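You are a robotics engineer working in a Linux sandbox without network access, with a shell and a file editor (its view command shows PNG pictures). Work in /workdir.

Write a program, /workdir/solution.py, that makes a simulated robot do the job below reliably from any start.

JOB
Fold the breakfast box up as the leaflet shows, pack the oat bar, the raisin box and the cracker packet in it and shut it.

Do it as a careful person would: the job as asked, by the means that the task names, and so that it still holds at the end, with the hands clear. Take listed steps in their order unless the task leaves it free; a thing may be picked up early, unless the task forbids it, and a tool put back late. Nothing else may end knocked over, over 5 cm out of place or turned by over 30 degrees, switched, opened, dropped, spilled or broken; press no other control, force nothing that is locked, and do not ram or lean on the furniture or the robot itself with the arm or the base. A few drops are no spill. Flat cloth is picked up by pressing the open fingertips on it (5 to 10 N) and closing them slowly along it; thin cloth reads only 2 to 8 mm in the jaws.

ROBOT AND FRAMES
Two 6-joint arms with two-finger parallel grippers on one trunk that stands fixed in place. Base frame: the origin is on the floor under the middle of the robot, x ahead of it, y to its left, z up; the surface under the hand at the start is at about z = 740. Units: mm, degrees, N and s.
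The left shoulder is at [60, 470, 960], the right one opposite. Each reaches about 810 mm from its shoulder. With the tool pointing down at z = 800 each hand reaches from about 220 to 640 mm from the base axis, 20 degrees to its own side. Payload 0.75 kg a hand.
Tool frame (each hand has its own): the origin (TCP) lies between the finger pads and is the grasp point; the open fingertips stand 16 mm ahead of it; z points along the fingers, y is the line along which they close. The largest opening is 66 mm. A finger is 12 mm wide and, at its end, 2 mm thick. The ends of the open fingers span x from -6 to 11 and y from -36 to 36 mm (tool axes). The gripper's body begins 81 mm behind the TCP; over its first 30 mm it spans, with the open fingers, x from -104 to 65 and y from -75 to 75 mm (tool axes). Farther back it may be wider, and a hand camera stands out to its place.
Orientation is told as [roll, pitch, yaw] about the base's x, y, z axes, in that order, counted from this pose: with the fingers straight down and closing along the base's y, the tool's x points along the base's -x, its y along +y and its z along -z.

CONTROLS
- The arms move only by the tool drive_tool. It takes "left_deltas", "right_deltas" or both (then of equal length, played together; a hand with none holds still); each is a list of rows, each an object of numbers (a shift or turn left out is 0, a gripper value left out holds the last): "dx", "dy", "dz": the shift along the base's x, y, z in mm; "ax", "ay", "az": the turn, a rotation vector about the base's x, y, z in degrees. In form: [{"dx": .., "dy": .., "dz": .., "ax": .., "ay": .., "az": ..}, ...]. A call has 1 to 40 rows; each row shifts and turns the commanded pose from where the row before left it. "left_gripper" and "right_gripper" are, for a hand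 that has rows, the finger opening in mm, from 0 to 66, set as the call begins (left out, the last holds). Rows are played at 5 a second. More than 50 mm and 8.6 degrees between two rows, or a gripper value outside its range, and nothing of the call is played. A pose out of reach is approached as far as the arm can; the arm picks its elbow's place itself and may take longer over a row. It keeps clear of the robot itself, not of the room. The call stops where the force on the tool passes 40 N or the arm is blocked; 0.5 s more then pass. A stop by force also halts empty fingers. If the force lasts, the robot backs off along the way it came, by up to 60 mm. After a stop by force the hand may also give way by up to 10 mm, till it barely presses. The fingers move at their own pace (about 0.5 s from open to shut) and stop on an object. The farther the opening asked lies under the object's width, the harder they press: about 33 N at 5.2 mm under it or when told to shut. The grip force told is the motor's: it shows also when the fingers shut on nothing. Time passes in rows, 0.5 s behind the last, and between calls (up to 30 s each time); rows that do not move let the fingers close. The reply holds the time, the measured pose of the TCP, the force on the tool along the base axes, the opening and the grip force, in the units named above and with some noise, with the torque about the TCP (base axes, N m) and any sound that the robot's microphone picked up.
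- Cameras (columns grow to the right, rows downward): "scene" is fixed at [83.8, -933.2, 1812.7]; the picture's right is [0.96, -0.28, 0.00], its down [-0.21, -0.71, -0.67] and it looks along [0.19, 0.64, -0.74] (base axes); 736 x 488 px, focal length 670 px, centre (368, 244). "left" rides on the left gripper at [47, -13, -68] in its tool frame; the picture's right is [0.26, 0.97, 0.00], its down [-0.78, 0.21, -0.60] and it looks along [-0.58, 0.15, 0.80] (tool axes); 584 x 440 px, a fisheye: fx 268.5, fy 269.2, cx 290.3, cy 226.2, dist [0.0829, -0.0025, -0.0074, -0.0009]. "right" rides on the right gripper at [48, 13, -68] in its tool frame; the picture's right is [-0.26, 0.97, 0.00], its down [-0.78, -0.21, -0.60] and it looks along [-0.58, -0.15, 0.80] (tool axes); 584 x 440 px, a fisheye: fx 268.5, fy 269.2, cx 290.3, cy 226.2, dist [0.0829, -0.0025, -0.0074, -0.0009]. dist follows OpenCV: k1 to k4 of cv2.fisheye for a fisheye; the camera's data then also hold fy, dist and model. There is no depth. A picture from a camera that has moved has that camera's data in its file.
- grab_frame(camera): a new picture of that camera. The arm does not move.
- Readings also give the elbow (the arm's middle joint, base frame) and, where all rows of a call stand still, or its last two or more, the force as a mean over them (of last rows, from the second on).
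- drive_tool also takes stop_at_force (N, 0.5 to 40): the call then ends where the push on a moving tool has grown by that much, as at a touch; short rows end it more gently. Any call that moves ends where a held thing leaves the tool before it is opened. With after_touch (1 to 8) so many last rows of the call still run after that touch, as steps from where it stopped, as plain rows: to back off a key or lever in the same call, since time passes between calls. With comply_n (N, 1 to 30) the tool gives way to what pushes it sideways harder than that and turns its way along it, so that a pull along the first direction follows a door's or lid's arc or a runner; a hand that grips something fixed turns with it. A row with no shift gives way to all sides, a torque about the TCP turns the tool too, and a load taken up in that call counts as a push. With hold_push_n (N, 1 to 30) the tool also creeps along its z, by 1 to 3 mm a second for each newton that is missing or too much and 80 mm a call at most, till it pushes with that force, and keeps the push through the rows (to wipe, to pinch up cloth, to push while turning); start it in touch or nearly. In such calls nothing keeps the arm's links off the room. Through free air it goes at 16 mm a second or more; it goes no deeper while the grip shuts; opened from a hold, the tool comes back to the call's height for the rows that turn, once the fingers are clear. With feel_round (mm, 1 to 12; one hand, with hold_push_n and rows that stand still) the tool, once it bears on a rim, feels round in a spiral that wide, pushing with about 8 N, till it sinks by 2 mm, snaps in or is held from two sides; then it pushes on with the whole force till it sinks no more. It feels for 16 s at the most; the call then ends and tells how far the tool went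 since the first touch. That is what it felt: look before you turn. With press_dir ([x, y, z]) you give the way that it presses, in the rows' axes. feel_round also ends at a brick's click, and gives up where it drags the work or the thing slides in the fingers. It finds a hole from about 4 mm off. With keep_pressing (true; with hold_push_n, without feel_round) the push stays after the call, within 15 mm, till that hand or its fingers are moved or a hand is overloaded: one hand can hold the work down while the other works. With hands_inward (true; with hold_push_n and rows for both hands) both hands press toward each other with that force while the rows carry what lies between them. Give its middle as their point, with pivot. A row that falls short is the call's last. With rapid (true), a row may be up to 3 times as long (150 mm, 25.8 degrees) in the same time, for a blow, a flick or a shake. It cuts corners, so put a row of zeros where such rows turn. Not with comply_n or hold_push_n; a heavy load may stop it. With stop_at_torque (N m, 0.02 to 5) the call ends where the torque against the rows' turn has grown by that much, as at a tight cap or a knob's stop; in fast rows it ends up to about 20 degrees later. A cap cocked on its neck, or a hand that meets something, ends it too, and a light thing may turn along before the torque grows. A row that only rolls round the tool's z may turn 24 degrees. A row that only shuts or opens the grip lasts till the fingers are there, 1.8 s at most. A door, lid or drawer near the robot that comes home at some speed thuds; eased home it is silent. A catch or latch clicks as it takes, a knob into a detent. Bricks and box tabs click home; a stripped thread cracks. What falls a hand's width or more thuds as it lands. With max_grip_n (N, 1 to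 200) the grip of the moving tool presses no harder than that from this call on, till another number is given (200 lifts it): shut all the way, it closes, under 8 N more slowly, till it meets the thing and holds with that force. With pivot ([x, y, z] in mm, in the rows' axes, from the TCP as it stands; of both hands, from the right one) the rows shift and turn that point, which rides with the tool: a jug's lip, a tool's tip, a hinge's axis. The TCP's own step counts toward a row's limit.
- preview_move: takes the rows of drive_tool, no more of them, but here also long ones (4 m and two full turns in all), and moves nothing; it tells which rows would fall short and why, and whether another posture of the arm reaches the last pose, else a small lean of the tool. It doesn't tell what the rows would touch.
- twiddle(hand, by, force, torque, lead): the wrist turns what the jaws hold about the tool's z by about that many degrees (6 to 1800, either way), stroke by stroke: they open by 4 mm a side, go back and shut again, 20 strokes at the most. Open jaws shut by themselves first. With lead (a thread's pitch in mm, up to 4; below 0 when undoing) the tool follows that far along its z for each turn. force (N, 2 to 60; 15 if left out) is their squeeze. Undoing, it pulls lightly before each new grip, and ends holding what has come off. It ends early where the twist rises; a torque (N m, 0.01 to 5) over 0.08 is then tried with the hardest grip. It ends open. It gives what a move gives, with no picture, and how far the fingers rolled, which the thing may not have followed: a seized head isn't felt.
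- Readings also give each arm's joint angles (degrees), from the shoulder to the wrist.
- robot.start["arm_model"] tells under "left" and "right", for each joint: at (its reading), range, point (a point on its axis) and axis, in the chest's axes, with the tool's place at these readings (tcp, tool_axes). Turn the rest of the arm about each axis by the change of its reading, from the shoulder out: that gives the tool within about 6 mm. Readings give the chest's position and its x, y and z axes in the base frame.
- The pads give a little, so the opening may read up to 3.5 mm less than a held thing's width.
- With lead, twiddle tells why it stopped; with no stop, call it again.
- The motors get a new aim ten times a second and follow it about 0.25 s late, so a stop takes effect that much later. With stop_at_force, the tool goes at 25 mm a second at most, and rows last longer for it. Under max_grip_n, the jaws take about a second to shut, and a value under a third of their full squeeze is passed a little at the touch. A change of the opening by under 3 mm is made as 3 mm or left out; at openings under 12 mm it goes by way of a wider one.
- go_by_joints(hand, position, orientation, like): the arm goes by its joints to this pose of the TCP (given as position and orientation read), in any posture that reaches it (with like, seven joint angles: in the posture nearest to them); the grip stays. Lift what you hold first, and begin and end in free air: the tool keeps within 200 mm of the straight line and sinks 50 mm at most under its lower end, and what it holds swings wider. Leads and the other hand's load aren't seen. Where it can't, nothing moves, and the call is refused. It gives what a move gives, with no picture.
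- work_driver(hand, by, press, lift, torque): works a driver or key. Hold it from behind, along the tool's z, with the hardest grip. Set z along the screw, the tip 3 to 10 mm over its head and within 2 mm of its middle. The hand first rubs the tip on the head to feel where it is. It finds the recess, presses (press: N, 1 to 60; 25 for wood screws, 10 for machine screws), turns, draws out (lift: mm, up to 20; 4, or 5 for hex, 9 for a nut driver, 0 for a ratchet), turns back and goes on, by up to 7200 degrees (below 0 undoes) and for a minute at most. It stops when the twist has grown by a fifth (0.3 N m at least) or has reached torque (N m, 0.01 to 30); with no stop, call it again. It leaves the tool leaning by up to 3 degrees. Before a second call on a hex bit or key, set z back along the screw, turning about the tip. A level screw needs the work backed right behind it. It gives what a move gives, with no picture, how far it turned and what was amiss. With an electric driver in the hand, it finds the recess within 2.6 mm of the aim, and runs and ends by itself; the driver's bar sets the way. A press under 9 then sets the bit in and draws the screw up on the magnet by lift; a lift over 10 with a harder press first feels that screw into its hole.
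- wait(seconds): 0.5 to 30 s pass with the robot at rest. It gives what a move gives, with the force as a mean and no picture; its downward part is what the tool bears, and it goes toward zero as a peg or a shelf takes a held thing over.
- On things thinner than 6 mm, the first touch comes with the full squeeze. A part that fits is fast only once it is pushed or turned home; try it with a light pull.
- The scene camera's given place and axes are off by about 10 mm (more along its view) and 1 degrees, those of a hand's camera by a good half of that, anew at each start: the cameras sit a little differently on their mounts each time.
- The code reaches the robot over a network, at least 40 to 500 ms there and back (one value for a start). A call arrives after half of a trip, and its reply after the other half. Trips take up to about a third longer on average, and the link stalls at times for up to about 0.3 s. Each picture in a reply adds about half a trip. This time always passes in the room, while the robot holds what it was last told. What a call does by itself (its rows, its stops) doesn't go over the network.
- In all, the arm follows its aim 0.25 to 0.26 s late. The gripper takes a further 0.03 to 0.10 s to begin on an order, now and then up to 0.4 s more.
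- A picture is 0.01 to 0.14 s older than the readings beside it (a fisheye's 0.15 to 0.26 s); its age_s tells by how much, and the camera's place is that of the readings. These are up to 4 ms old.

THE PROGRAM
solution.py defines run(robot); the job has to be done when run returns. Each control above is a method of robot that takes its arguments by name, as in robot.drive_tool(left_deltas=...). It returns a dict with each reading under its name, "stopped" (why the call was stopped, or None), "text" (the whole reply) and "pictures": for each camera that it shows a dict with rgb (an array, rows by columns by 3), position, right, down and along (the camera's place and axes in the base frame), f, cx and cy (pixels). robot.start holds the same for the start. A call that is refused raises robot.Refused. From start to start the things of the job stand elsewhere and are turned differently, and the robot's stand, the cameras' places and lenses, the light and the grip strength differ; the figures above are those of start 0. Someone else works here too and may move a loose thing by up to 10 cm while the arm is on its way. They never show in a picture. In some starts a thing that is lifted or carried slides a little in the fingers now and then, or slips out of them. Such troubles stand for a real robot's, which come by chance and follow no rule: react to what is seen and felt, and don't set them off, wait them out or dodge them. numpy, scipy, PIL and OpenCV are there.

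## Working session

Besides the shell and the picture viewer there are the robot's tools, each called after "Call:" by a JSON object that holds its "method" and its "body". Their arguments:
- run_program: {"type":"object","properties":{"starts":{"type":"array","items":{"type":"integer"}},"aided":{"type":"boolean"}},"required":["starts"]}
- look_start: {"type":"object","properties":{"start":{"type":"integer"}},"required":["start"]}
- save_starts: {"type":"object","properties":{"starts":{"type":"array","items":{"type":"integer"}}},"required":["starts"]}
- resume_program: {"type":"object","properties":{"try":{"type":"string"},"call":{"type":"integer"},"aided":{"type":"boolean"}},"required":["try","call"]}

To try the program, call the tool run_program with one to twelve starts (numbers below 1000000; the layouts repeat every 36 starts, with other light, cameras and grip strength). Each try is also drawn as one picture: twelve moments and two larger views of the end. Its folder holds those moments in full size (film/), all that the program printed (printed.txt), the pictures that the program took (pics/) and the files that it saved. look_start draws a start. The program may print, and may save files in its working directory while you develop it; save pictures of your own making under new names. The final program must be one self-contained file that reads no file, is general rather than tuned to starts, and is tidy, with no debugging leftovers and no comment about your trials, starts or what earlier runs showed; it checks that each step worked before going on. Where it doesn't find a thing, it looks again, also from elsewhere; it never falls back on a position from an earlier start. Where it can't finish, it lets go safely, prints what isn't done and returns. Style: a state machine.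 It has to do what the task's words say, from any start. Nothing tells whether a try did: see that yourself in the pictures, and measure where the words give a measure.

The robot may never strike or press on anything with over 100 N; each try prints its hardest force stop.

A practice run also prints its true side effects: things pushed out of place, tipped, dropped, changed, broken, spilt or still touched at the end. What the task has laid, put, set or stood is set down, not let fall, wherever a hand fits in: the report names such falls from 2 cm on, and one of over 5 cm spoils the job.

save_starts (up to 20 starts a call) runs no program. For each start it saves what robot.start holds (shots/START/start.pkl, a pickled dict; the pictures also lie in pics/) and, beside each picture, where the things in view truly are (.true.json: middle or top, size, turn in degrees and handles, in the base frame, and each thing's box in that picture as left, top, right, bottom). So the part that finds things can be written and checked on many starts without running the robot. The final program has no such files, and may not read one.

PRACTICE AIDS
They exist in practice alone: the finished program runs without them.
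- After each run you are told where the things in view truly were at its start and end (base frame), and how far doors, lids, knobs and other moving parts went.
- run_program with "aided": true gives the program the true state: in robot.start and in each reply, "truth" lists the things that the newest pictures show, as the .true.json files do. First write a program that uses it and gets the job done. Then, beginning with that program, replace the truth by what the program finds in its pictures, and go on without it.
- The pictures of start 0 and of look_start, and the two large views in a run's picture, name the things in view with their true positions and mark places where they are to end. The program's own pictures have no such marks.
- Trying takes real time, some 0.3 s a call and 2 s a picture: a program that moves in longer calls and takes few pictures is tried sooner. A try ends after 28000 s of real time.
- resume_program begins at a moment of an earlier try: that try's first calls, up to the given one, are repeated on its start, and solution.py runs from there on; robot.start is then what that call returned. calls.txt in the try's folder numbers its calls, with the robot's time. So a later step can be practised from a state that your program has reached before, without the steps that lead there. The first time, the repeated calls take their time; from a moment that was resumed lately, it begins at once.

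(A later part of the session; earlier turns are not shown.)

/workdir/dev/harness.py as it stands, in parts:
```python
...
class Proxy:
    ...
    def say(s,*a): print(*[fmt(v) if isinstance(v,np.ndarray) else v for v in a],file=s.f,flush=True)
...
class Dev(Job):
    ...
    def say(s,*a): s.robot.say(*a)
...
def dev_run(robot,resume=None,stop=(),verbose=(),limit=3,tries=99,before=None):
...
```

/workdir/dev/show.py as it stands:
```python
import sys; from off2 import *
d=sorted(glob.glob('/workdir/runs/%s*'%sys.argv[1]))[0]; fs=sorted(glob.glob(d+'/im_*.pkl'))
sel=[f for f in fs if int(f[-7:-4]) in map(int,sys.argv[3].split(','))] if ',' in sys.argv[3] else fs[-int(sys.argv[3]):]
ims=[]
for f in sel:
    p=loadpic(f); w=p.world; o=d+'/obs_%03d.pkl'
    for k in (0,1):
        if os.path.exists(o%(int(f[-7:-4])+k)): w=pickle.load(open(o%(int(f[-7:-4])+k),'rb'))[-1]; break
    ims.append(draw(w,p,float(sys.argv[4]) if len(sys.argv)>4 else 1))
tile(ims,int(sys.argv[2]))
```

Call:
{"method": "run_program", "body": {"starts": [23,37,38,40,41,43,45,47], "aided": true}}

```text
start 23: the program ran to its end; ended at 1094 s after 644 calls; force stops 0; side effects: none; picture: runs/127_start23/film.png
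truly, at the start (base frame, mm): breakfast box middle [286.0, -210.0, 741.0], turned -177.0 degrees; oat bar middle [366.0, 187.0, 750.0], turned -34.0 degrees; breakfast box inside top [286.0, -212.0, 743.0], turned -177.0 degrees; raisin box middle [422.0, 72.0, 749.0], turned -59.0 degrees; cracker packet middle [545.0, 130.0, 750.0], turned 57.0 degrees; breakfast box front wall middle [279.0, -85.0, 741.0], turned to -0.0 degrees (shut 90.0, open 0.0); breakfast box left side middle [406.0, -204.0, 741.0], turned to 0.0 degrees (shut 90.0, open 0.0); breakfast box wall top middle [278.0, -57.0, 741.0], turned to 0.0 degrees (shut 90.0, open 0.0); breakfast box left front ear middle [399.0, -77.0, 741.0], turned to -0.0 degrees (shut 90.0, open 0.0); breakfast box inner wall middle [276.0, -31.0, 741.0], turned to 0.0 degrees (shut 90.0, open 0.0); breakfast box right side middle [165.0, -217.0, 741.0], turned to 0.0 degrees (shut 90.0, open 0.0); breakfast box right front ear middle [159.0, -90.0, 741.0], turned to -0.0 degrees (shut 90.0, open 0.0); breakfast box back wall middle [293.0, -336.0, 741.0], turned to -0.0 degrees (shut 90.0, open 0.0); breakfast box left back ear middle [413.0, -329.0, 741.0], turned to 0.0 degrees (shut 90.0, open 0.0); breakfast box right back ear middle [172.0, -342.0, 741.0], turned to 0.0 degrees (shut 90.0, open 0.0); leaflet middle [670.0, -214.0, 873.0], turned -89.0 degrees
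truly, at the end (base frame, mm): breakfast box wall top middle [373.0, 279.0, 790.0], turned to 80.5 degrees (shut 90.0, open 0.0); breakfast box front wall middle [373.0, 282.0, 766.0], turned to 89.5 degrees (shut 90.0, open 0.0); breakfast box inner wall middle [373.0, 275.0, 767.0], turned to 98.6 degrees (shut 90.0, open 0.0); breakfast box back wall middle [369.0, 78.0, 766.0], turned to 87.5 degrees (shut 90.0, open 0.0); breakfast box lid middle [371.0, 173.0, 786.0], turned to 94.4 degrees (shut 90.0, open 0.0); breakfast box left side middle [467.0, 178.0, 766.0], turned to 90.4 degrees (shut 90.0, open 0.0); breakfast box right side middle [275.0, 182.0, 766.0], turned to 91.0 degrees (shut 90.0, open 0.0); leaflet middle [670.0, -214.0, 873.0], turned -89.0 degrees
truly, parts that move: breakfast box front wall turns from 90 (shut) to 0 (open) degrees: -0 at the start, -0.2 to 90.6 on the way, 89.5 at the end; breakfast box left side turns from 90 (shut) to 0 (open) degrees: 0 at the start, 0 to 161.1 on the way, 90.4 at the end; breakfast box wall top turns from 90 (shut) to 0 (open) degrees: 0 at the start, -0.7 to 98.2 on the way, 80.5 at the end; breakfast box left front ear turns from 90 (shut) to 0 (open) degrees: -0 at the start, -78.6 to 165.3 on the way, 89.6 at the end; breakfast box inner wall turns from 90 (shut) to 0 (open) degrees: 0 at the start, -0.1 to 111 on the way, 98.6 at the end; breakfast box right side turns from 90 (shut) to 0 (open) degrees: 0 at the start, 0 to 161.6 on the way, 91 at the end; breakfast box right front ear turns from 90 (shut) to 0 (open) degrees: -0 at the start, -78.9 to 164.6 on the way, 89.6 at the end; breakfast box back wall turns from 90 (shut) to 0 (open) degrees: -0 at the start, -0.7 to 90.5 on the way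, 87.5 at the end
The box is folded, packed and shut.

start 37: the program ran to its end; ended at 1036 s after 590 calls; force stops 0; side effects: none; picture: runs/127_start37/film.png
truly, at the start (base frame, mm): breakfast box middle [297.0, -42.0, 741.0], turned 159.0 degrees; oat bar middle [374.0, 444.0, 750.0], turned -178.0 degrees; breakfast box inside top [296.0, -44.0, 743.0], turned 159.0 degrees; raisin box middle [284.0, 334.0, 749.0], turned -128.0 degrees; cracker packet middle [483.0, 199.0, 750.0], turned -100.0 degrees; breakfast box right side middle [184.0, 1.0, 741.0], turned to 0.0 degrees (shut 90.0, open 0.0); breakfast box front wall middle [342.0, 75.0, 741.0], turned to -0.0 degrees (shut 90.0, open 0.0); breakfast box left side middle [409.0, -86.0, 741.0], turned to 0.0 degrees (shut 90.0, open 0.0); breakfast box back wall middle [251.0, -159.0, 741.0], turned to -0.0 degrees (shut 90.0, open 0.0); breakfast box inner wall middle [362.0, 126.0, 741.0], turned to 0.0 degrees (shut 90.0, open 0.0); breakfast box wall top middle [352.0, 101.0, 741.0], turned to -0.0 degrees (shut 90.0, open 0.0); breakfast box right front ear middle [231.0, 120.0, 741.0], turned to -0.0 degrees (shut 90.0, open 0.0); breakfast box left front ear middle [455.0, 33.0, 741.0], turned to -0.0 degrees (shut 90.0, open 0.0); breakfast box left back ear middle [364.0, -202.0, 741.0], turned to 0.0 degrees (shut 90.0, open 0.0); breakfast box lid middle [208.0, -272.0, 741.0], turned to 0.0 degrees (shut 90.0, open 0.0); breakfast box left lid wing middle [310.0, -315.0, 741.0], turned to 0.0 degrees (shut 90.0, open 0.0)
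truly, at the end (base frame, mm): breakfast box wall top middle [387.0, 269.0, 790.0], turned to 79.9 degrees (shut 90.0, open 0.0); breakfast box front wall middle [387.0, 272.0, 766.0], turned to 89.5 degrees (shut 90.0, open 0.0); breakfast box inner wall middle [387.0, 265.0, 767.0], turned to 99.1 degrees (shut 90.0, open 0.0); breakfast box back wall middle [378.0, 68.0, 766.0], turned to 87.5 degrees (shut 90.0, open 0.0); breakfast box lid middle [382.0, 163.0, 786.0], turned to 94.4 degrees (shut 90.0, open 0.0); breakfast box left side middle [479.0, 166.0, 766.0], turned to 89.6 degrees (shut 90.0, open 0.0); breakfast box right side middle [287.0, 174.0, 766.0], turned to 91.4 degrees (shut 90.0, open 0.0); leaflet middle [700.0, -85.0, 873.0], turned -74.0 degrees
truly, parts that move: breakfast box right side turns from 90 (shut) to 0 (open) degrees: 0 at the start, 0 to 161.2 on the way, 91.4 at the end; breakfast box front wall turns from 90 (shut) to 0 (open) degrees: -0 at the start, -0.2 to 90.5 on the way, 89.5 at the end; breakfast box left side turns from 90 (shut) to 0 (open) degrees: 0 at the start, 0 to 160.7 on the way, 89.6 at the end; breakfast box back wall turns from 90 (shut) to 0 (open) degrees: -0 at the start, -0.8 to 90.5 on the way, 87.5 at the end; breakfast box inner wall turns from 90 (shut) to 0 (open) degrees: 0 at the start, 0 to 110.8 on the way, 99.1 at the end; breakfast box wall top turns from 90 (shut) to 0 (open) degrees: -0 at the start, -0.3 to 98.2 on the way, 79.9 at the end; breakfast box right front ear turns from 90 (shut) to 0 (open) degrees: -0 at the start, -78.9 to 163.7 on the way, 89.6 at the end; breakfast box left front ear turns from 90 (shut) to 0 (open) degrees: -0 at the start, -76.9 to 167.5 on the way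, 89.6 at the end
The box is folded, packed and shut.

start 38: the program ran to its end; ended at 1129 s after 592 calls; force stops 1, the hardest at 40 N; side effects: none; picture: runs/127_start38/film.png
truly, at the start (base frame, mm): breakfast box middle [403.0, -248.0, 741.0], turned -174.0 degrees; oat bar middle [256.0, 19.0, 750.0], turned -67.0 degrees; breakfast box inside top [403.0, -250.0, 743.0], turned -174.0 degrees; raisin box middle [588.0, 141.0, 749.0], turned -73.0 degrees; cracker packet middle [338.0, 147.0, 750.0], turned -64.0 degrees; breakfast box right side middle [283.0, -262.0, 741.0], turned to 0.0 degrees (shut 90.0, open 0.0); breakfast box back wall middle [417.0, -373.0, 741.0], turned to -0.0 degrees (shut 90.0, open 0.0); breakfast box front wall middle [389.0, -123.0, 741.0], turned to -0.0 degrees (shut 90.0, open 0.0); breakfast box right back ear middle [297.0, -386.0, 741.0], turned to 0.0 degrees (shut 90.0, open 0.0); breakfast box inner wall middle [383.0, -69.0, 741.0], turned to 0.0 degrees (shut 90.0, open 0.0); breakfast box right front ear middle [269.0, -135.0, 741.0], turned to -0.0 degrees (shut 90.0, open 0.0); breakfast box left side middle [523.0, -234.0, 741.0], turned to 0.0 degrees (shut 90.0, open 0.0); breakfast box wall top middle [386.0, -96.0, 741.0], turned to -0.0 degrees (shut 90.0, open 0.0); breakfast box left back ear middle [537.0, -359.0, 741.0], turned to 0.0 degrees (shut 90.0, open 0.0); breakfast box left front ear middle [509.0, -108.0, 741.0], turned to -0.0 degrees (shut 90.0, open 0.0); breakfast box lid middle [431.0, -493.0, 741.0], turned to 0.0 degrees (shut 90.0, open 0.0)
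truly, at the end (base frame, mm): breakfast box wall top middle [373.0, 282.0, 790.0], turned to 80.2 degrees (shut 90.0, open 0.0); breakfast box front wall middle [373.0, 285.0, 766.0], turned to 89.5 degrees (shut 90.0, open 0.0); breakfast box inner wall middle [373.0, 278.0, 767.0], turned to 98.8 degrees (shut 90.0, open 0.0); breakfast box lid flap middle [373.0, 274.0, 763.0], turned to 85.4 degrees (shut 90.0, open 0.0); breakfast box back wall middle [373.0, 81.0, 766.0], turned to 87.6 degrees (shut 90.0, open 0.0); breakfast box lid middle [373.0, 176.0, 786.0], turned to 94.4 degrees (shut 90.0, open 0.0); breakfast box left side middle [469.0, 184.0, 766.0], turned to 90.4 degrees (shut 90.0, open 0.0); breakfast box right side middle [277.0, 183.0, 766.0], turned to 90.7 degrees (shut 90.0, open 0.0); leaflet middle [688.0, -190.0, 873.0], turned -90.0 degrees
truly, parts that move: breakfast box right side turns from 90 (shut) to 0 (open) degrees: 0 at the start, 0 to 161.4 on the way, 90.7 at the end; breakfast box back wall turns from 90 (shut) to 0 (open) degrees: -0 at the start, -0.3 to 90.5 on the way, 87.6 at the end; breakfast box front wall turns from 90 (shut) to 0 (open) degrees: -0 at the start, -0.2 to 90.6 on the way, 89.5 at the end; breakfast box right back ear turns from 90 (shut) to 0 (open) degrees: 0 at the start, -78.9 to 167.5 on the way, 89.5 at the end; breakfast box inner wall turns from 90 (shut) to 0 (open) degrees: 0 at the start, 0 to 111 on the way, 98.8 at the end; breakfast box right front ear turns from 90 (shut) to 0 (open) degrees: -0 at the start, -78.9 to 163.5 on the way, 89.6 at the end; breakfast box left side turns from 90 (shut) to 0 (open) degrees: 0 at the start, 0 to 154.1 on the way, 90.4 at the end; breakfast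 box wall top turns from 90 (shut) to 0 (open) degrees: -0 at the start, -0.2 to 103.8 on the way, 80.2 at the end
Setback at the front wall: stopped in row 2 (left hand): the force on the tool passed its limit at 40 N (the readings are from after the stop); the commanded pose is now the measured one
The box is folded, packed and shut.

start 40: the program ran to its end; ended at 100 s after 64 calls; force stops 0; side effects: none; picture: runs/127_start40/film.png
truly, at the start (base frame, mm): breakfast box middle [301.0, -195.0, 741.0], turned -173.0 degrees; oat bar middle [253.0, 106.0, 750.0], turned 101.0 degrees; breakfast box inside top [301.0, -196.0, 743.0], turned -173.0 degrees; raisin box middle [344.0, 79.0, 749.0], turned 42.0 degrees; cracker packet middle [466.0, 225.0, 750.0], turned -52.0 degrees; breakfast box front wall middle [285.0, -70.0, 741.0], turned to -0.0 degrees (shut 90.0, open 0.0); breakfast box wall top middle [282.0, -43.0, 741.0], turned to 0.0 degrees (shut 90.0, open 0.0); breakfast box left side middle [420.0, -180.0, 741.0], turned to 0.0 degrees (shut 90.0, open 0.0); breakfast box left front ear middle [405.0, -53.0, 741.0], turned to -0.0 degrees (shut 90.0, open 0.0); breakfast box inner wall middle [278.0, -16.0, 741.0], turned to 0.0 degrees (shut 90.0, open 0.0); breakfast box right side middle [181.0, -210.0, 741.0], turned to 0.0 degrees (shut 90.0, open 0.0); breakfast box right front ear middle [165.0, -83.0, 741.0], turned to -0.0 degrees (shut 90.0, open 0.0); breakfast box back wall middle [316.0, -320.0, 741.0], turned to -0.0 degrees (shut 90.0, open 0.0); breakfast box left back ear middle [436.0, -304.0, 741.0], turned to 0.0 degrees (shut 90.0, open 0.0); breakfast box right back ear middle [196.0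, -334.0, 741.0], turned to 0.0 degrees (shut 90.0, open 0.0); breakfast box lid middle [331.0, -439.0, 741.0], turned to 0.0 degrees (shut 90.0, open 0.0)
truly, at the end (base frame, mm): breakfast box middle [301.0, -195.0, 741.0], turned -173.0 degrees; oat bar middle [276.0, 139.0, 758.0], turned 108.0 degrees; breakfast box inside top [301.0, -196.0, 743.0], turned -173.0 degrees; raisin box middle [344.0, 79.0, 749.0], turned 42.0 degrees; cracker packet middle [466.0, 225.0, 750.0], turned -52.0 degrees; breakfast box inner wall middle [278.0, -16.0, 741.0], turned to 0.0 degrees (shut 90.0, open 0.0); breakfast box wall top middle [282.0, -43.0, 741.0], turned to 0.0 degrees (shut 90.0, open 0.0); breakfast box front wall middle [285.0, -70.0, 741.0], turned to -0.0 degrees (shut 90.0, open 0.0); breakfast box left front ear middle [405.0, -53.0, 741.0], turned to -0.0 degrees (shut 90.0, open 0.0); breakfast box right front ear middle [165.0, -83.0, 741.0], turned to -0.0 degrees (shut 90.0, open 0.0); breakfast box left side middle [420.0, -180.0, 741.0], turned to 0.0 degrees (shut 90.0, open 0.0); breakfast box right side middle [181.0, -210.0, 741.0], turned to 0.0 degrees (shut 90.0, open 0.0); breakfast box left back ear middle [436.0, -304.0, 741.0], turned to 0.0 degrees (shut 90.0, open 0.0); breakfast box left lid wing middle [441.0, -429.0, 741.0], turned to 0.0 degrees (shut 90.0, open 0.0); breakfast box back wall middle [316.0, -320.0, 741.0], turned to -0.0 degrees (shut 90.0, open 0.0); breakfast box lid middle [331.0, -439.0, 741.0], turned to 0.0 degrees (shut 90.0, open 0.0)
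truly, parts that move: breakfast box front wall turns from 90 (shut) to 0 (open) degrees: -0 at the start, -0 to -0 on the way, -0 at the end; breakfast box wall top turns from 90 (shut) to 0 (open) degrees: 0 at the start, 0 to 0 on the way, 0 at the end; breakfast box left side turns from 90 (shut) to 0 (open) degrees: 0 at the start, 0 to 0 on the way, 0 at the end; breakfast box left front ear turns from 90 (shut) to 0 (open) degrees: -0 at the start, -0 to -0 on the way, -0 at the end; breakfast box inner wall turns from 90 (shut) to 0 (open) degrees: 0 at the start, 0 to 0 on the way, 0 at the end; breakfast box right side turns from 90 (shut) to 0 (open) degrees: 0 at the start, 0 to 0 on the way, 0 at the end; breakfast box right front ear turns from 90 (shut) to 0 (open) degrees: -0 at the start, -0 to -0 on the way, -0 at the end; breakfast box back wall turns from 90 (shut) to 0 (open) degrees: -0 at the start, -0 to -0 on the way, -0 at the end
Setback at moving the packets aside: the oat bar is not in the fingers
Setback at moving the packets aside: the oat bar is not in the fingers
Setback at moving the packets aside: the oat bar is not in the fingers
Gave up (setbacks at moving the packets aside: 3 tries). Not done: moving the packets aside, laying the blank out, the side walls, the ears, the front wall, moving the tray, the back wall, the lid's wings, the lid's flap, packing, shutting the lid.

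start 41: the program ran to its end; ended at 1157 s after 642 calls; force stops 0; side effects: none; picture: runs/127_start41/film.png
truly, at the start (base frame, mm): breakfast box middle [337.0, -155.0, 741.0], turned -165.0 degrees; oat bar middle [391.0, 140.0, 750.0], turned -165.0 degrees; breakfast box inside top [337.0, -157.0, 743.0], turned -165.0 degrees; raisin box middle [546.0, 119.0, 749.0], turned -85.0 degrees; cracker packet middle [448.0, 251.0, 750.0], turned -105.0 degrees; breakfast box left front ear middle [420.0, -1.0, 741.0], turned to -0.0 degrees (shut 90.0, open 0.0); breakfast box inner wall middle [291.0, 19.0, 741.0], turned to 0.0 degrees (shut 90.0, open 0.0); breakfast box wall top middle [297.0, -7.0, 741.0], turned to 0.0 degrees (shut 90.0, open 0.0); breakfast box front wall middle [304.0, -34.0, 741.0], turned to -0.0 degrees (shut 90.0, open 0.0); breakfast box left side middle [453.0, -124.0, 741.0], turned to 0.0 degrees (shut 90.0, open 0.0); breakfast box right side middle [220.0, -186.0, 741.0], turned to 0.0 degrees (shut 90.0, open 0.0); breakfast box right front ear middle [187.0, -63.0, 741.0], turned to -0.0 degrees (shut 90.0, open 0.0); breakfast box back wall middle [369.0, -277.0, 741.0], turned to -0.0 degrees (shut 90.0, open 0.0); breakfast box left back ear middle [485.0, -245.0, 741.0], turned to 0.0 degrees (shut 90.0, open 0.0); breakfast box right back ear middle [252.0, -307.0, 741.0], turned to 0.0 degrees (shut 90.0, open 0.0); breakfast box lid middle [400.0, -393.0, 741.0], turned to 0.0 degrees (shut 90.0, open 0.0)
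truly, at the end (base frame, mm): breakfast box inside top [378.0, 166.0, 743.0], turned 177.0 degrees; breakfast box wall top middle [383.0, 266.0, 790.0], turned to 80.2 degrees (shut 90.0, open 0.0); breakfast box front wall middle [384.0, 269.0, 766.0], turned to 89.5 degrees (shut 90.0, open 0.0); breakfast box inner wall middle [383.0, 262.0, 767.0], turned to 98.9 degrees (shut 90.0, open 0.0); breakfast box lid flap middle [383.0, 258.0, 763.0], turned to 85.3 degrees (shut 90.0, open 0.0); breakfast box back wall middle [373.0, 65.0, 766.0], turned to 87.5 degrees (shut 90.0, open 0.0); breakfast box lid middle [378.0, 161.0, 786.0], turned to 94.4 degrees (shut 90.0, open 0.0); breakfast box right lid wing middle [288.0, 168.0, 767.0], turned to 96.4 degrees (shut 90.0, open 0.0); breakfast box right side middle [282.0, 173.0, 766.0], turned to 90.7 degrees (shut 90.0, open 0.0); breakfast box left side middle [474.0, 162.0, 766.0], turned to 90.2 degrees (shut 90.0, open 0.0)
truly, parts that move: breakfast box left front ear turns from 90 (shut) to 0 (open) degrees: -0 at the start, -64.7 to 165.4 on the way, 89.6 at the end; breakfast box inner wall turns from 90 (shut) to 0 (open) degrees: 0 at the start, 0 to 111.2 on the way, 98.9 at the end; breakfast box wall top turns from 90 (shut) to 0 (open) degrees: 0 at the start, -0.4 to 100 on the way, 80.2 at the end; breakfast box front wall turns from 90 (shut) to 0 (open) degrees: -0 at the start, -0.2 to 90.6 on the way, 89.5 at the end; breakfast box left side turns from 90 (shut) to 0 (open) degrees: 0 at the start, 0 to 157.9 on the way, 90.2 at the end; breakfast box right side turns from 90 (shut) to 0 (open) degrees: 0 at the start, 0 to 161.4 on the way, 90.7 at the end; breakfast box right front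 ear turns from 90 (shut) to 0 (open) degrees: -0 at the start, -78.9 to 163.5 on the way, 89.6 at the end; breakfast box back wall turns from 90 (shut) to 0 (open) degrees: -0 at the start, -0.6 to 90.5 on the way, 87.5 at the end
The box is folded, packed and shut.

start 43: the program ran to its end; ended at 1124 s after 627 calls; force stops 1, the hardest at 40 N; side effects: none; picture: runs/127_start43/film.png
truly, at the start (base frame, mm): breakfast box middle [345.0, -253.0, 741.0], turned -167.0 degrees; oat bar middle [371.0, 179.0, 750.0], turned 144.0 degrees; breakfast box inside top [345.0, -254.0, 743.0], turned -167.0 degrees; raisin box middle [501.0, 145.0, 749.0], turned 68.0 degrees; cracker packet middle [398.0, 76.0, 750.0], turned -170.0 degrees; breakfast box front wall middle [316.0, -130.0, 741.0], turned to -0.0 degrees (shut 90.0, open 0.0); breakfast box wall top middle [310.0, -103.0, 741.0], turned to -0.0 degrees (shut 90.0, open 0.0); breakfast box inner wall middle [304.0, -77.0, 741.0], turned to 0.0 degrees (shut 90.0, open 0.0); breakfast box left front ear middle [433.0, -101.0, 741.0], turned to -0.0 degrees (shut 90.0, open 0.0); breakfast box right front ear middle [199.0, -156.0, 741.0], turned to -0.0 degrees (shut 90.0, open 0.0); breakfast box left side middle [462.0, -225.0, 741.0], turned to 0.0 degrees (shut 90.0, open 0.0); breakfast box right side middle [227.0, -280.0, 741.0], turned to 0.0 degrees (shut 90.0, open 0.0); breakfast box back wall middle [373.0, -375.0, 741.0], turned to -0.0 degrees (shut 90.0, open 0.0); breakfast box left back ear middle [490.0, -347.0, 741.0], turned to 0.0 degrees (shut 90.0, open 0.0); breakfast box right back ear middle [256.0, -402.0, 741.0], turned to 0.0 degrees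 (shut 90.0, open 0.0); leaflet middle [692.0, -207.0, 873.0], turned -79.0 degrees
truly, at the end (base frame, mm): breakfast box wall top middle [382.0, 263.0, 790.0], turned to 80.1 degrees (shut 90.0, open 0.0); breakfast box front wall middle [382.0, 267.0, 766.0], turned to 89.5 degrees (shut 90.0, open 0.0); breakfast box inner wall middle [382.0, 260.0, 767.0], turned to 98.9 degrees (shut 90.0, open 0.0); breakfast box back wall middle [371.0, 63.0, 766.0], turned to 87.5 degrees (shut 90.0, open 0.0); breakfast box lid middle [376.0, 158.0, 786.0], turned to 94.4 degrees (shut 90.0, open 0.0); breakfast box left side middle [473.0, 160.0, 766.0], turned to 90.8 degrees (shut 90.0, open 0.0); breakfast box right side middle [281.0, 170.0, 766.0], turned to 90.7 degrees (shut 90.0, open 0.0); leaflet middle [692.0, -207.0, 873.0], turned -79.0 degrees
truly, parts that move: breakfast box front wall turns from 90 (shut) to 0 (open) degrees: -0 at the start, -0.2 to 90.6 on the way, 89.5 at the end; breakfast box wall top turns from 90 (shut) to 0 (open) degrees: -0 at the start, -0.2 to 98.2 on the way, 80.1 at the end; breakfast box inner wall turns from 90 (shut) to 0 (open) degrees: 0 at the start, -0.1 to 111.5 on the way, 98.9 at the end; breakfast box left front ear turns from 90 (shut) to 0 (open) degrees: -0 at the start, -78.1 to 165.4 on the way, 89.6 at the end; breakfast box right front ear turns from 90 (shut) to 0 (open) degrees: -0 at the start, -78.9 to 164.1 on the way, 89.6 at the end; breakfast box left side turns from 90 (shut) to 0 (open) degrees: 0 at the start, 0 to 161.1 on the way, 90.8 at the end; breakfast box right side turns from 90 (shut) to 0 (open) degrees: 0 at the start, 0 to 161.2 on the way, 90.7 at the end; breakfast box back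 wall turns from 90 (shut) to 0 (open) degrees: -0 at the start, -0.9 to 90.5 on the way, 87.5 at the end
Setback at the side walls: stopped in row 6 (right hand): the force on the tool passed its limit at 40 N (the readings are from after the stop); the commanded pose is now the measured one
The box is folded, packed and shut.

start 45: the program ran to its end; ended at 1233 s after 604 calls; force stops 0; side effects: none; picture: runs/127_start45/film.png
truly, at the start (base frame, mm): breakfast box middle [478.0, 0.0, 741.0], turned -168.0 degrees; oat bar middle [336.0, 332.0, 750.0], turned -125.0 degrees; breakfast box inside top [478.0, -2.0, 743.0], turned -168.0 degrees; raisin box middle [592.0, 311.0, 749.0], turned 118.0 degrees; cracker packet middle [447.0, 304.0, 750.0], turned -109.0 degrees; breakfast box inner wall middle [440.0, 176.0, 741.0], turned to 0.0 degrees (shut 90.0, open 0.0); breakfast box wall top middle [446.0, 149.0, 741.0], turned to 0.0 degrees (shut 90.0, open 0.0); breakfast box front wall middle [451.0, 123.0, 741.0], turned to -0.0 degrees (shut 90.0, open 0.0); breakfast box right front ear middle [333.0, 99.0, 741.0], turned to -0.0 degrees (shut 90.0, open 0.0); breakfast box right side middle [360.0, -26.0, 741.0], turned to 0.0 degrees (shut 90.0, open 0.0); breakfast box left front ear middle [569.0, 150.0, 741.0], turned to -0.0 degrees (shut 90.0, open 0.0); breakfast box right back ear middle [387.0, -148.0, 741.0], turned to 0.0 degrees (shut 90.0, open 0.0); breakfast box back wall middle [504.0, -123.0, 741.0], turned to -0.0 degrees (shut 90.0, open 0.0); breakfast box right lid wing middle [422.0, -268.0, 741.0], turned to 0.0 degrees (shut 90.0, open 0.0); breakfast box left side middle [596.0, 25.0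, 741.0], turned to 0.0 degrees (shut 90.0, open 0.0)
truly, at the end (base frame, mm): breakfast box wall top middle [372.0, 283.0, 790.0], turned to 80.8 degrees (shut 90.0, open 0.0); breakfast box front wall middle [372.0, 286.0, 766.0], turned to 89.5 degrees (shut 90.0, open 0.0); breakfast box inner wall middle [372.0, 279.0, 767.0], turned to 98.2 degrees (shut 90.0, open 0.0); breakfast box back wall middle [373.0, 82.0, 766.0], turned to 87.5 degrees (shut 90.0, open 0.0); breakfast box lid middle [373.0, 178.0, 786.0], turned to 94.4 degrees (shut 90.0, open 0.0); breakfast box left side middle [469.0, 185.0, 766.0], turned to 90.3 degrees (shut 90.0, open 0.0); breakfast box right side middle [277.0, 184.0, 766.0], turned to 91.4 degrees (shut 90.0, open 0.0); leaflet middle [792.0, -40.0, 873.0], turned -97.0 degrees
truly, parts that move: breakfast box inner wall turns from 90 (shut) to 0 (open) degrees: 0 at the start, 0 to 110 on the way, 98.2 at the end; breakfast box wall top turns from 90 (shut) to 0 (open) degrees: 0 at the start, -0.3 to 105.2 on the way, 80.8 at the end; breakfast box front wall turns from 90 (shut) to 0 (open) degrees: -0 at the start, -0.2 to 90.6 on the way, 89.5 at the end; breakfast box right front ear turns from 90 (shut) to 0 (open) degrees: -0 at the start, -78.9 to 164.9 on the way, 89.6 at the end; breakfast box right side turns from 90 (shut) to 0 (open) degrees: 0 at the start, 0 to 161.4 on the way, 91.4 at the end; breakfast box left front ear turns from 90 (shut) to 0 (open) degrees: -0 at the start, -78.4 to 169.2 on the way, 89.6 at the end; breakfast box right back ear turns from 90 (shut) to 0 (open) degrees: 0 at the start, -78.9 to 166.2 on the way, 89.5 at the end; breakfast box back wall turns from 90 (shut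) to 0 (open) degrees: -0 at the start, -0.5 to 90.5 on the way, 87.5 at the end
The box is folded, packed and shut.

start 47: the program ran to its end; ended at 1206 s after 595 calls; force stops 0; side effects: none; picture: runs/127_start47/film.png
truly, at the start (base frame, mm): breakfast box middle [315.0, -186.0, 741.0], turned 159.0 degrees; oat bar middle [257.0, 163.0, 750.0], turned 43.0 degrees; breakfast box inside top [314.0, -188.0, 743.0], turned 159.0 degrees; raisin box middle [604.0, 107.0, 749.0], turned 114.0 degrees; cracker packet middle [414.0, 96.0, 750.0], turned -106.0 degrees; breakfast box left side middle [427.0, -231.0, 741.0], turned to 0.0 degrees (shut 90.0, open 0.0); breakfast box front wall middle [361.0, -69.0, 741.0], turned to -0.0 degrees (shut 90.0, open 0.0); breakfast box back wall middle [269.0, -303.0, 741.0], turned to -0.0 degrees (shut 90.0, open 0.0); breakfast box left front ear middle [473.0, -112.0, 741.0], turned to -0.0 degrees (shut 90.0, open 0.0); breakfast box left back ear middle [381.0, -347.0, 741.0], turned to 0.0 degrees (shut 90.0, open 0.0); breakfast box wall top middle [371.0, -44.0, 741.0], turned to -0.0 degrees (shut 90.0, open 0.0); breakfast box right side middle [202.0, -142.0, 741.0], turned to 0.0 degrees (shut 90.0, open 0.0); breakfast box inner wall middle [381.0, -19.0, 741.0], turned to 0.0 degrees (shut 90.0, open 0.0); breakfast box right front ear middle [249.0, -24.0, 741.0], turned to -0.0 degrees (shut 90.0, open 0.0); breakfast box right back ear middle [157.0, -259.0, 741.0], turned to 0.0 degrees (shut 90.0, open 0.0); leaflet middle [675.0, -209.0, 873.0], turned -102.0 degrees
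truly, at the end (base frame, mm): breakfast box wall top middle [361.0, 272.0, 790.0], turned to 80.7 degrees (shut 90.0, open 0.0); breakfast box front wall middle [361.0, 275.0, 766.0], turned to 89.5 degrees (shut 90.0, open 0.0); breakfast box inner wall middle [361.0, 268.0, 767.0], turned to 98.4 degrees (shut 90.0, open 0.0); breakfast box back wall middle [362.0, 71.0, 766.0], turned to 87.6 degrees (shut 90.0, open 0.0); breakfast box lid middle [361.0, 167.0, 786.0], turned to 94.4 degrees (shut 90.0, open 0.0); breakfast box left side middle [458.0, 174.0, 766.0], turned to 90.5 degrees (shut 90.0, open 0.0); breakfast box right side middle [266.0, 173.0, 766.0], turned to 91.4 degrees (shut 90.0, open 0.0); leaflet middle [675.0, -209.0, 873.0], turned -102.0 degrees
truly, parts that move: breakfast box left side turns from 90 (shut) to 0 (open) degrees: 0 at the start, 0 to 160.5 on the way, 90.5 at the end; breakfast box front wall turns from 90 (shut) to 0 (open) degrees: -0 at the start, -0.2 to 90.6 on the way, 89.5 at the end; breakfast box back wall turns from 90 (shut) to 0 (open) degrees: -0 at the start, -0.7 to 90.5 on the way, 87.6 at the end; breakfast box left front ear turns from 90 (shut) to 0 (open) degrees: -0 at the start, -76.6 to 164.7 on the way, 89.6 at the end; breakfast box left back ear turns from 90 (shut) to 0 (open) degrees: 0 at the start, -76.6 to 166.1 on the way, 89.5 at the end; breakfast box wall top turns from 90 (shut) to 0 (open) degrees: -0 at the start, -0.1 to 106.1 on the way, 80.7 at the end; breakfast box right side turns from 90 (shut) to 0 (open) degrees: 0 at the start, 0 to 161.4 on the way, 91.4 at the end; breakfast box inner wall turns from 90 (shut) to 0 (open) degrees: 0 at the start, 0 to 111.1 on the way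, 98.4 at the end
The box is folded, packed and shut.
```

```bash
cd /workdir; bash dev/C.sh | sed 's/ ERR\[[^]]*\]//g'
```

```text
== 127_start23
move_packet:o:b move_packet:r:b move_packet:c:p nudge_packet:c:p move_packet:c:p (72) move_box drag_blank (82) move_box drag_blank (92) (110) nip:n:s (121) nip:n:s (135) move_box drag_blank (145) sweep:n:s (170) move_box (182) nip:f:s (195) nip:f:s (207) sweep:f:s (241) move_box (253) ear:f:f:b:e (271) ear:f:f:f:e (289) move_box (301) ear:n:n:b:e (319) ear:n:n:f:e (337) move_box (349) nip:i (360 inner 11) break_wall_top (380 front 33) lock_front "392 heard: click, click" (398 front 90 top 70/80 inner 99) move_box (416) break_back_wall (432 lid -2) raise_back_wall (444 lid -1) start_wing:n (461 lid -1 nw 17) wing:n sweep:n:w (491 lid -1 nw 121/100) start_wing:f (508 lid -2 nw 122/100 fw 16) wing:f sweep:f:w (545 lid -2 nw 123/97 fw 99) tuck (561 lid -2 tuck 57 nw 122/97) move_packet:o:b (579 nw 123/97) move_packet:r:b (603 nw 123/97) move_packet:c:p (621 nw 123/97) bring_lid_over tuck_in (644 lid 94 tuck 66/85 nw 123/97) 
  !!The box is folded, packed and shut. END 644 t 1094.0
== 127_start37
move_packet:c:p (34) move_box drag_blank (44) move_box drag_blank (54) (72) nip:n:s (83) nip:n:s (94) sweep:n:s (124) move_box (136) nip:f:s (148) sweep:f:s (182) move_box (194) ear:f:f:b:e (212) ear:f:f:f:e (230) move_box (242) ear:n:n:b:e (260) ear:n:n:f:e (278) move_box (290) nip:i (301 inner 10) break_wall_top (321 front 33) lock_front "333 heard: click, click" (339 front 90 inner 100) move_box (357) break_back_wall (373 lid -2) raise_back_wall (385 lid -1) start_wing:n (402 lid -2 nw 17) wing:n sweep:n:w (433 lid -1 nw 122/99) move_box (445 nw 123/99) start_wing:f (462 lid -2 nw 123/99 fw 17) wing:f sweep:f:w (499 lid -1 nw 123/97 fw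 100) tuck (513 lid -1 tuck 55 nw 124/97) move_packet:o:b (531 tuck 55 nw 124/97) move_packet:r:b (549 tuck 55 nw 124/97) move_packet:c:p (567 tuck 55 nw 125/97) bring_lid_over tuck_in (590 lid 94 tuck 67/85) 
  !!The box is folded, packed and shut. END 590 t 1035.5
== 127_start38
move_packet:c:p move_packet:o:b (55) move_box drag_blank (65) move_box drag_blank (75) (93) nip:n:s (104) sweep:n:s (131) move_box (143) nip:f:s (155) sweep:f:s (189) ear:f:f:b:e (207) ear:f:f:f:e (225) move_box (237) ear:n:n:b:e (255) ear:n:n:f:e (273) move_box (285) nip:i (296 inner 10) break_wall_top (316 front 27) lock_front STOP326:l40N let_go (333 front 50 top 24/54 inner 44/12) lock_front "345 heard: click, click" (351 front 90 inner 99) move_box (369) break_back_wall (385 lid -2) raise_back_wall (397 lid -1) start_wing:n (414 lid -1 nw 17) wing:n sweep:n:w (445 lid -1 nw 123/99) start_wing:f (462 lid -2 nw 123/99 fw 16) wing:f sweep:f:w (499 lid -1 nw 123/98 fw 101) tuck (515 lid -2 tuck 62 nw 123/98) move_packet:o:b (533 lid -2 nw 123/98) move_packet:r:b (551 lid -2 nw 123/98) move_packet:c:p (569 lid -2 nw 123/98) bring_lid_over tuck_in (592 lid 94 tuck 85) 
  !!The box is folded, packed and shut. END 592 t 1128.3
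== 127_start40
move_packet:o:b 
  !!Setback at moving the packets aside: the oat bar is not in the fingers let_go move_packet:o:b 
  !!Setback at moving the packets aside: the oat bar is not in the fingers let_go move_packet:o:b 
  !!Setback at moving the packets aside: the oat bar is not in the fingers let_go move_packet:o:b let_go 
  !!Gave up (setbacks at moving the packets aside: 3 tries). Not done: moving the packet END 64 t 100.0
== 127_start41
move_packet:c:p move_packet:o:b move_packet:r:b (64) move_box drag_blank (74) move_box drag_blank (84) (102) nip:n:s (113) nip:n:s (124) sweep:n:s (155) move_box (167) nip:f:s (179) nip:f:s (191) nip:f:s (203) move_box (215) sweep:f:s (250) ear:f:f:b:e (268) ear:f:f:f:e (286) move_box (298) ear:n:n:b:e (316) ear:n:n:f:e (334) move_box (346) nip:i (357 inner 11) break_wall_top (377 front 31) lock_front "389 heard: click, click" (395 front 90 inner 99) move_box (413) break_back_wall (429 lid -1) raise_back_wall (441 lid -1) start_wing:n (458 lid -1 nw 17) wing:n sweep:n:w (489 lid -2 nw 123/99 fs 90) start_wing:f (506 lid -2 nw 123/99 fs 90 fw 16) wing:f sweep:f:w (543 lid -2 nw 123/96 fw 100) tuck (560 lid -1 tuck 59 nw 123/96 fw 100) move_packet:o:b (578 lid -1 nw 123/96) move_packet:r:b (597 lid -1 nw 124/96) move_packet:c:p (619 lid -1 nw 123/96) bring_lid_over tuck_in (642 lid 94 tuck 85 nw 123/96) 
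  !!The box is folded, packed and shut. END 642 t 1156.6
== 127_start43
move_packet:o:b move_packet:c:p move_packet:r:b (64) move_box drag_blank (74) move_box drag_blank (84) (102) nip:n:s STOP109:r40N let_go (117) move_box drag_blank (127) sweep:n:s (161) move_box (173) nip:f:s (185) nip:f:s (197) move_box (209) sweep:f:s (242) ear:f:f:b:e (260) ear:f:f:f:e (278) move_box (290) ear:n:n:b:e (308) ear:n:n:f:e (326) move_box (338) nip:i (349 inner 11) break_wall_top (369 front 33) lock_front "381 heard: click, click" (387 front 90 top 71/80 inner 99) move_box (405) break_back_wall (421 lid -2) raise_back_wall (433 lid -1) start_wing:n (450 lid -1 nw 17) wing:n sweep:n:w (479 lid -1 nw 99) start_wing:f (496 lid -2 nw 99 fw 16) wing:f sweep:f:w (533 lid -1 nw 97 fw 100) tuck (550 lid -1 tuck 61 nw 97 fw 100) move_packet:o:b (568 tuck 61 nw 97) move_packet:r:b (586 lid -1 tuck 61 nw 97) move_packet:c:p (604 tuck 61 nw 97) bring_lid_over tuck_in (627 lid 94 tuck 85) 
  !!The box is folded, packed and shut. END 627 t 1123.2
== 127_start45
(19) move_box drag_blank (29) (47) nip:n:s (61) nip:n:s (72) move_box drag_blank (82) sweep:n:s (114) move_box (126) nip:f:s (138) sweep:f:s (172) ear:f:f:b:e (190) ear:f:f:f:e (208) move_box (220) ear:n:n:b:e (238) ear:n:n:f:e (256) move_box (268) nip:i (280 inner 9) break_wall_top (300 front 28) lock_front "316 heard: click, click" (322 front 90 inner 98) move_packet:o:b move_packet:c:p move_box (382) break_back_wall (398 lid -2) raise_back_wall (410 lid -1) start_wing:n (427 lid -1 nw 17) wing:n sweep:n:w (457 lid -1 nw 98) start_wing:f (474 lid -2 nw 98 fw 16) wing:f sweep:f:w (511 lid -1 nw 98 fw 101) tuck (527 lid -2 tuck 59 nw 98) move_packet:o:b (545 lid -2 nw 98) move_packet:r:b (563 lid -2 nw 98) move_packet:c:p (581 lid -2 nw 98) bring_lid_over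 tuck_in (604 lid 94 tuck 85) 
  !!The box is folded, packed and shut. END 604 t 1231.8
== 127_start47
move_packet:o:b move_packet:c:p (49) move_box drag_blank (59) (77) nip:n:s (88) sweep:n:s (119) move_box (131) nip:f:s (143) nip:f:s (155) move_box (167) sweep:f:s (201) ear:f:f:b:e (219) ear:f:f:f:e (237) move_box (249) ear:n:n:b:e (267) ear:n:n:f:e (285) move_box (297) nip:i (308 inner 11) break_wall_top (328 front 29) lock_front "340 heard: click, click" (346 front 90 top 71/80 inner 99) move_box (364) break_back_wall (380 lid -2) raise_back_wall (392 lid -1) start_wing:n (409 lid -2 nw 17) wing:n sweep:n:w (436 lid -1 nw 121/99) start_wing:f (453 lid -2 nw 121/99 fw 16) wing:f sweep:f:w (490 lid -1 nw 122/96 fw 101) tuck (507 lid -2 tuck 63 nw 122/96 fw 101) move_packet:o:b (525 lid -2 tuck 63 nw 122/96) move_packet:r:b nudge_packet:r:b (536 tuck 63 nw 122/96) move_packet:r:b (554 tuck 63 nw 122/96) move_packet:c:p (572 tuck 63 nw 122/96) bring_lid_over tuck_in (595 lid 94 tuck 73/85) 
  !!The box is folded, packed and shut. END 595 t 1204.6
```

```bash
cd /workdir; cut -c1-200 runs/127_start40/log.txt; ls runs/127_start40/im_*; cd dev; python3 show.py 127_start40 3 9 0.8
```

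```text
FIND_BOX 0
MAKE_ROOM 12
  packets 14 oat [254 108 101]e[0.8 1.5 0.5] rai [352 75 218]e[8.0 -4.2 -3.8] cra [466 231 129]e[0.1 5.9 1.2]
  packets 16 oat [250 109 102]e[-2.6 3.0 0.7]
  packets 18 oat [251 108 102]e[-2.3 2.4 0.7]
  > move_packet oat bar
  packets 21 oat [250 110 102]e[-2.9 4.5 0.6]
PRINT Setback at moving the packets aside: the oat bar is not in the fingers
  > let_go
MAKE_ROOM 28
  packets 30 oat [274 141 110]e[-4.3 1.5 2.9]
  > move_packet oat bar
  packets 33 oat [275 143 110]e[-3.4 2.8 2.7]
PRINT Setback at moving the packets aside: the oat bar is not in the fingers
  > let_go
MAKE_ROOM 40
  packets 42 oat [271 143 109]e[-4.7 4.0 0.9]
  > move_packet oat bar
  packets 45 oat [270 143 109]e[-5.6 3.7 0.6]
PRINT Setback at moving the packets aside: the oat bar is not in the fingers
  > let_go
MAKE_ROOM 52
  packets 54 oat [266 141 109]e[-5.9 3.2 1.4]
  > move_packet oat bar
  packets 57 oat [274 145 290]e[1.7 7.2 1.9]
  > let_go
PRINT Gave up (setbacks at moving the packets aside: 3 tries). Not done: moving the packets aside, laying the blank out, the side walls, the ears, the front wall, moving the tray, the back wall, the l
END 64 t 100.0
runs/127_start40/im_002.pkl
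runs/127_start40/im_003.pkl
runs/127_start40/im_005.pkl
runs/127_start40/im_006.pkl
runs/127_start40/im_008.pkl
runs/127_start40/im_009.pkl
runs/127_start40/im_011.pkl
runs/127_start40/im_012.pkl
runs/127_start40/im_014.pkl
runs/127_start40/im_016.pkl
runs/127_start40/im_018.pkl
runs/127_start40/im_021.pkl
runs/127_start40/im_030.pkl
runs/127_start40/im_033.pkl
runs/127_start40/im_042.pkl
runs/127_start40/im_045.pkl
runs/127_start40/im_054.pkl
runs/127_start40/im_057.pkl
```

View /workdir/pics/m.png

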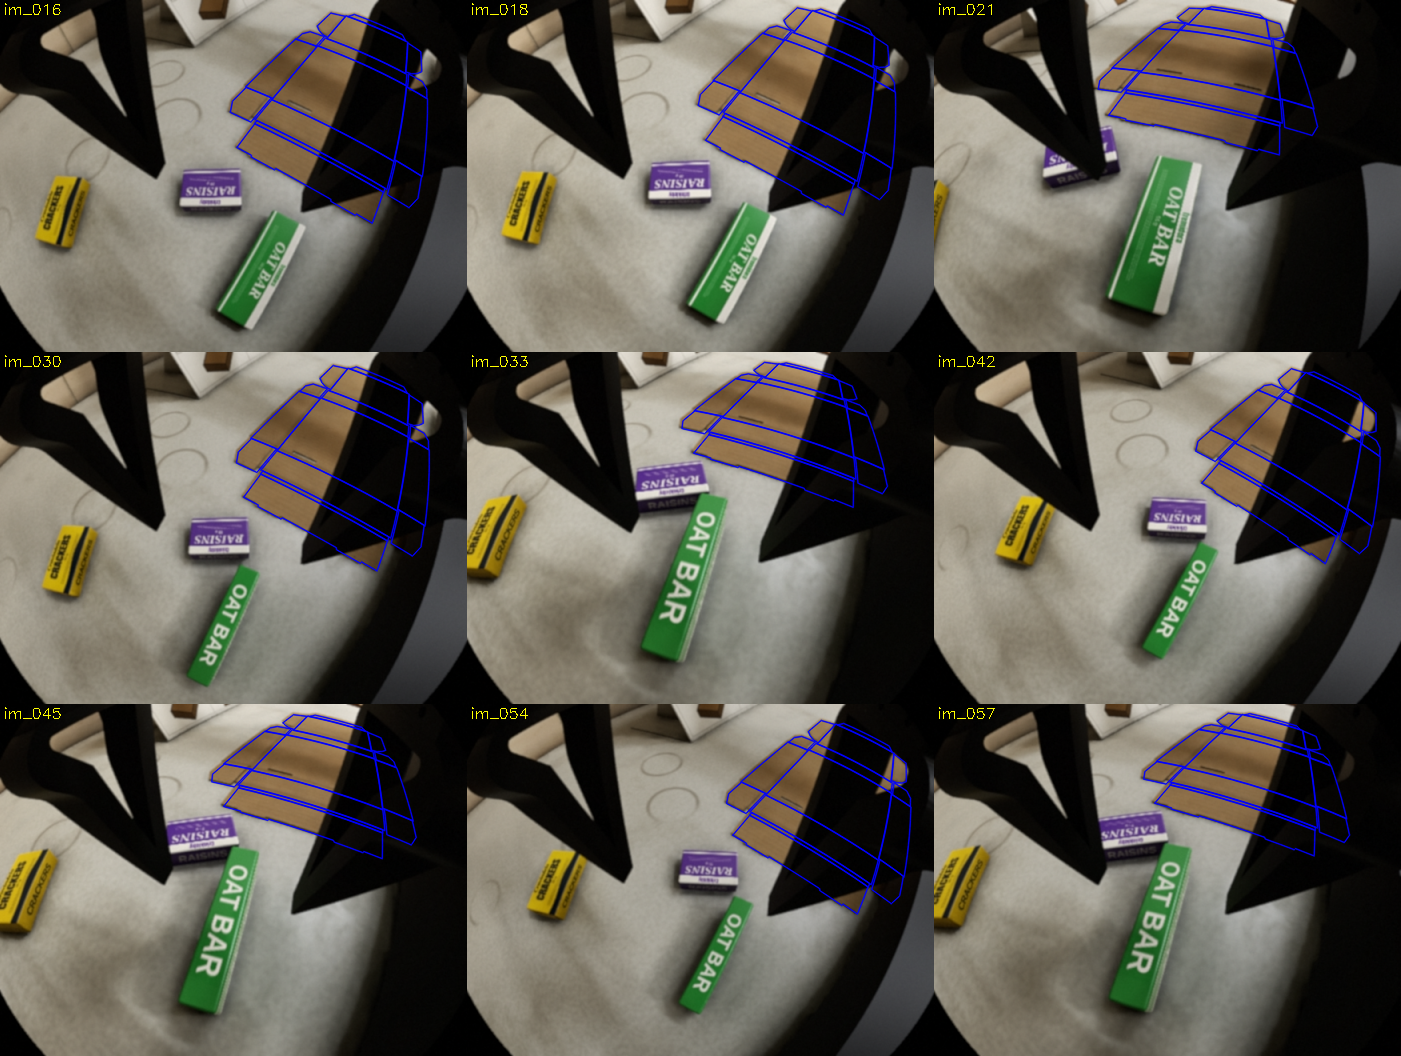

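```bash
cd /workdir; cat > solution.py <<'E'
import sys; sys.path.insert(0,'/workdir/dev')
from harness import *
def before(J):
    P=J.robot; orig=P.robot.drive_tool
    def dt(**kw):
        r=orig(**kw); t={x['name']:x for x in r.get('truth',[])}
        P.say('  D',P.n+1,len(kw.get('left_deltas',[])),{k:v for k,v in kw.items() if 'deltas' not in k},r['left_position'],r['left_orientation'],r['left_wrist_force'],r['left_width'],r['left_gripper_force'],r['left_joint angles'])
        r2=P.robot.grab_frame(camera='left'); t={x['name']:x for x in r2.get('truth',[])}
        P.say('     ',t.get('oat bar'))
        return r
    P.robot.drive_tool=dt
def run(robot): dev_run(robot,resume='127_start40/step_012.pkl',stop=['none'],verbose=['move_packet'],before=before,limit=0)
E
```

```text
(no output)
```

Call:
{"method": "resume_program", "body": {"try": "runs/127_start40", "call": 12, "aided": true}}

```text
start 40: the program ran to its end; ended at 51 s after 27 calls; force stops 0; side effects: none; picture: runs/128_start40/film.png
truly, at the start (base frame, mm): breakfast box middle [301.0, -195.0, 741.0], turned -173.0 degrees; oat bar middle [253.0, 106.0, 750.0], turned 101.0 degrees; breakfast box inside top [301.0, -196.0, 743.0], turned -173.0 degrees; raisin box middle [344.0, 79.0, 749.0], turned 42.0 degrees; cracker packet middle [466.0, 225.0, 750.0], turned -52.0 degrees; breakfast box front wall middle [285.0, -70.0, 741.0], turned to -0.0 degrees (shut 90.0, open 0.0); breakfast box wall top middle [282.0, -43.0, 741.0], turned to 0.0 degrees (shut 90.0, open 0.0); breakfast box left side middle [420.0, -180.0, 741.0], turned to 0.0 degrees (shut 90.0, open 0.0); breakfast box left front ear middle [405.0, -53.0, 741.0], turned to -0.0 degrees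 (shut 90.0, open 0.0); breakfast box inner wall middle [278.0, -16.0, 741.0], turned to 0.0 degrees (shut 90.0, open 0.0); breakfast box right side middle [181.0, -210.0, 741.0], turned to 0.0 degrees (shut 90.0, open 0.0); breakfast box right front ear middle [165.0, -83.0, 741.0], turned to -0.0 degrees (shut 90.0, open 0.0); breakfast box back wall middle [316.0, -320.0, 741.0], turned to -0.0 degrees (shut 90.0, open 0.0); breakfast box left back ear middle [436.0, -304.0, 741.0], turned to 0.0 degrees (shut 90.0, open 0.0); breakfast box right back ear middle [196.0, -334.0, 741.0], turned to 0.0 degrees (shut 90.0, open 0.0); breakfast box lid middle [331.0, -439.0, 741.0], turned to 0.0 degrees (shut 90.0, open 0.0)
truly, at the end (base frame, mm): breakfast box middle [301.0, -195.0, 741.0], turned -173.0 degrees; oat bar middle [276.0, 140.0, 758.0], turned 105.0 degrees; breakfast box inside top [301.0, -196.0, 743.0], turned -173.0 degrees; raisin box middle [344.0, 79.0, 749.0], turned 42.0 degrees; cracker packet middle [466.0, 225.0, 750.0], turned -52.0 degrees; breakfast box inner wall middle [278.0, -16.0, 741.0], turned to 0.0 degrees (shut 90.0, open 0.0); breakfast box wall top middle [282.0, -43.0, 741.0], turned to 0.0 degrees (shut 90.0, open 0.0); breakfast box front wall middle [285.0, -70.0, 741.0], turned to -0.0 degrees (shut 90.0, open 0.0); breakfast box right front ear middle [165.0, -83.0, 741.0], turned to -0.0 degrees (shut 90.0, open 0.0); breakfast box left front ear middle [405.0, -53.0, 741.0], turned to -0.0 degrees (shut 90.0, open 0.0); breakfast box left back ear middle [436.0, -304.0, 741.0], turned to 0.0 degrees (shut 90.0, open 0.0); breakfast box left lid wing middle [441.0, -429.0, 741.0], turned to 0.0 degrees (shut 90.0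, open 0.0); breakfast box back wall middle [316.0, -320.0, 741.0], turned to -0.0 degrees (shut 90.0, open 0.0); breakfast box lid middle [331.0, -439.0, 741.0], turned to 0.0 degrees (shut 90.0, open 0.0); breakfast box left side middle [420.0, -180.0, 741.0], turned to 0.0 degrees (shut 90.0, open 0.0); breakfast box right back ear middle [196.0, -334.0, 741.0], turned to 0.0 degrees (shut 90.0, open 0.0)
truly, parts that move: breakfast box front wall turns from 90 (shut) to 0 (open) degrees: -0 at the start, -0 to -0 on the way, -0 at the end; breakfast box wall top turns from 90 (shut) to 0 (open) degrees: 0 at the start, 0 to 0 on the way, 0 at the end; breakfast box left side turns from 90 (shut) to 0 (open) degrees: 0 at the start, 0 to 0 on the way, 0 at the end; breakfast box left front ear turns from 90 (shut) to 0 (open) degrees: -0 at the start, -0 to -0 on the way, -0 at the end; breakfast box inner wall turns from 90 (shut) to 0 (open) degrees: 0 at the start, 0 to 0 on the way, 0 at the end; breakfast box right side turns from 90 (shut) to 0 (open) degrees: 0 at the start, 0 to 0 on the way, 0 at the end; breakfast box right front ear turns from 90 (shut) to 0 (open) degrees: -0 at the start, -0 to -0 on the way, -0 at the end; breakfast box back wall turns from 90 (shut) to 0 (open) degrees: -0 at the start, -0 to -0 on the way, -0 at the end
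Gave up (setbacks at moving the packets aside: 0 tries). Not done: moving the packets aside, laying the blank out, the side walls, the ears, the front wall, moving the tray, the back wall, the lid's wings, the lid's flap, packing, shutting the lid.
```

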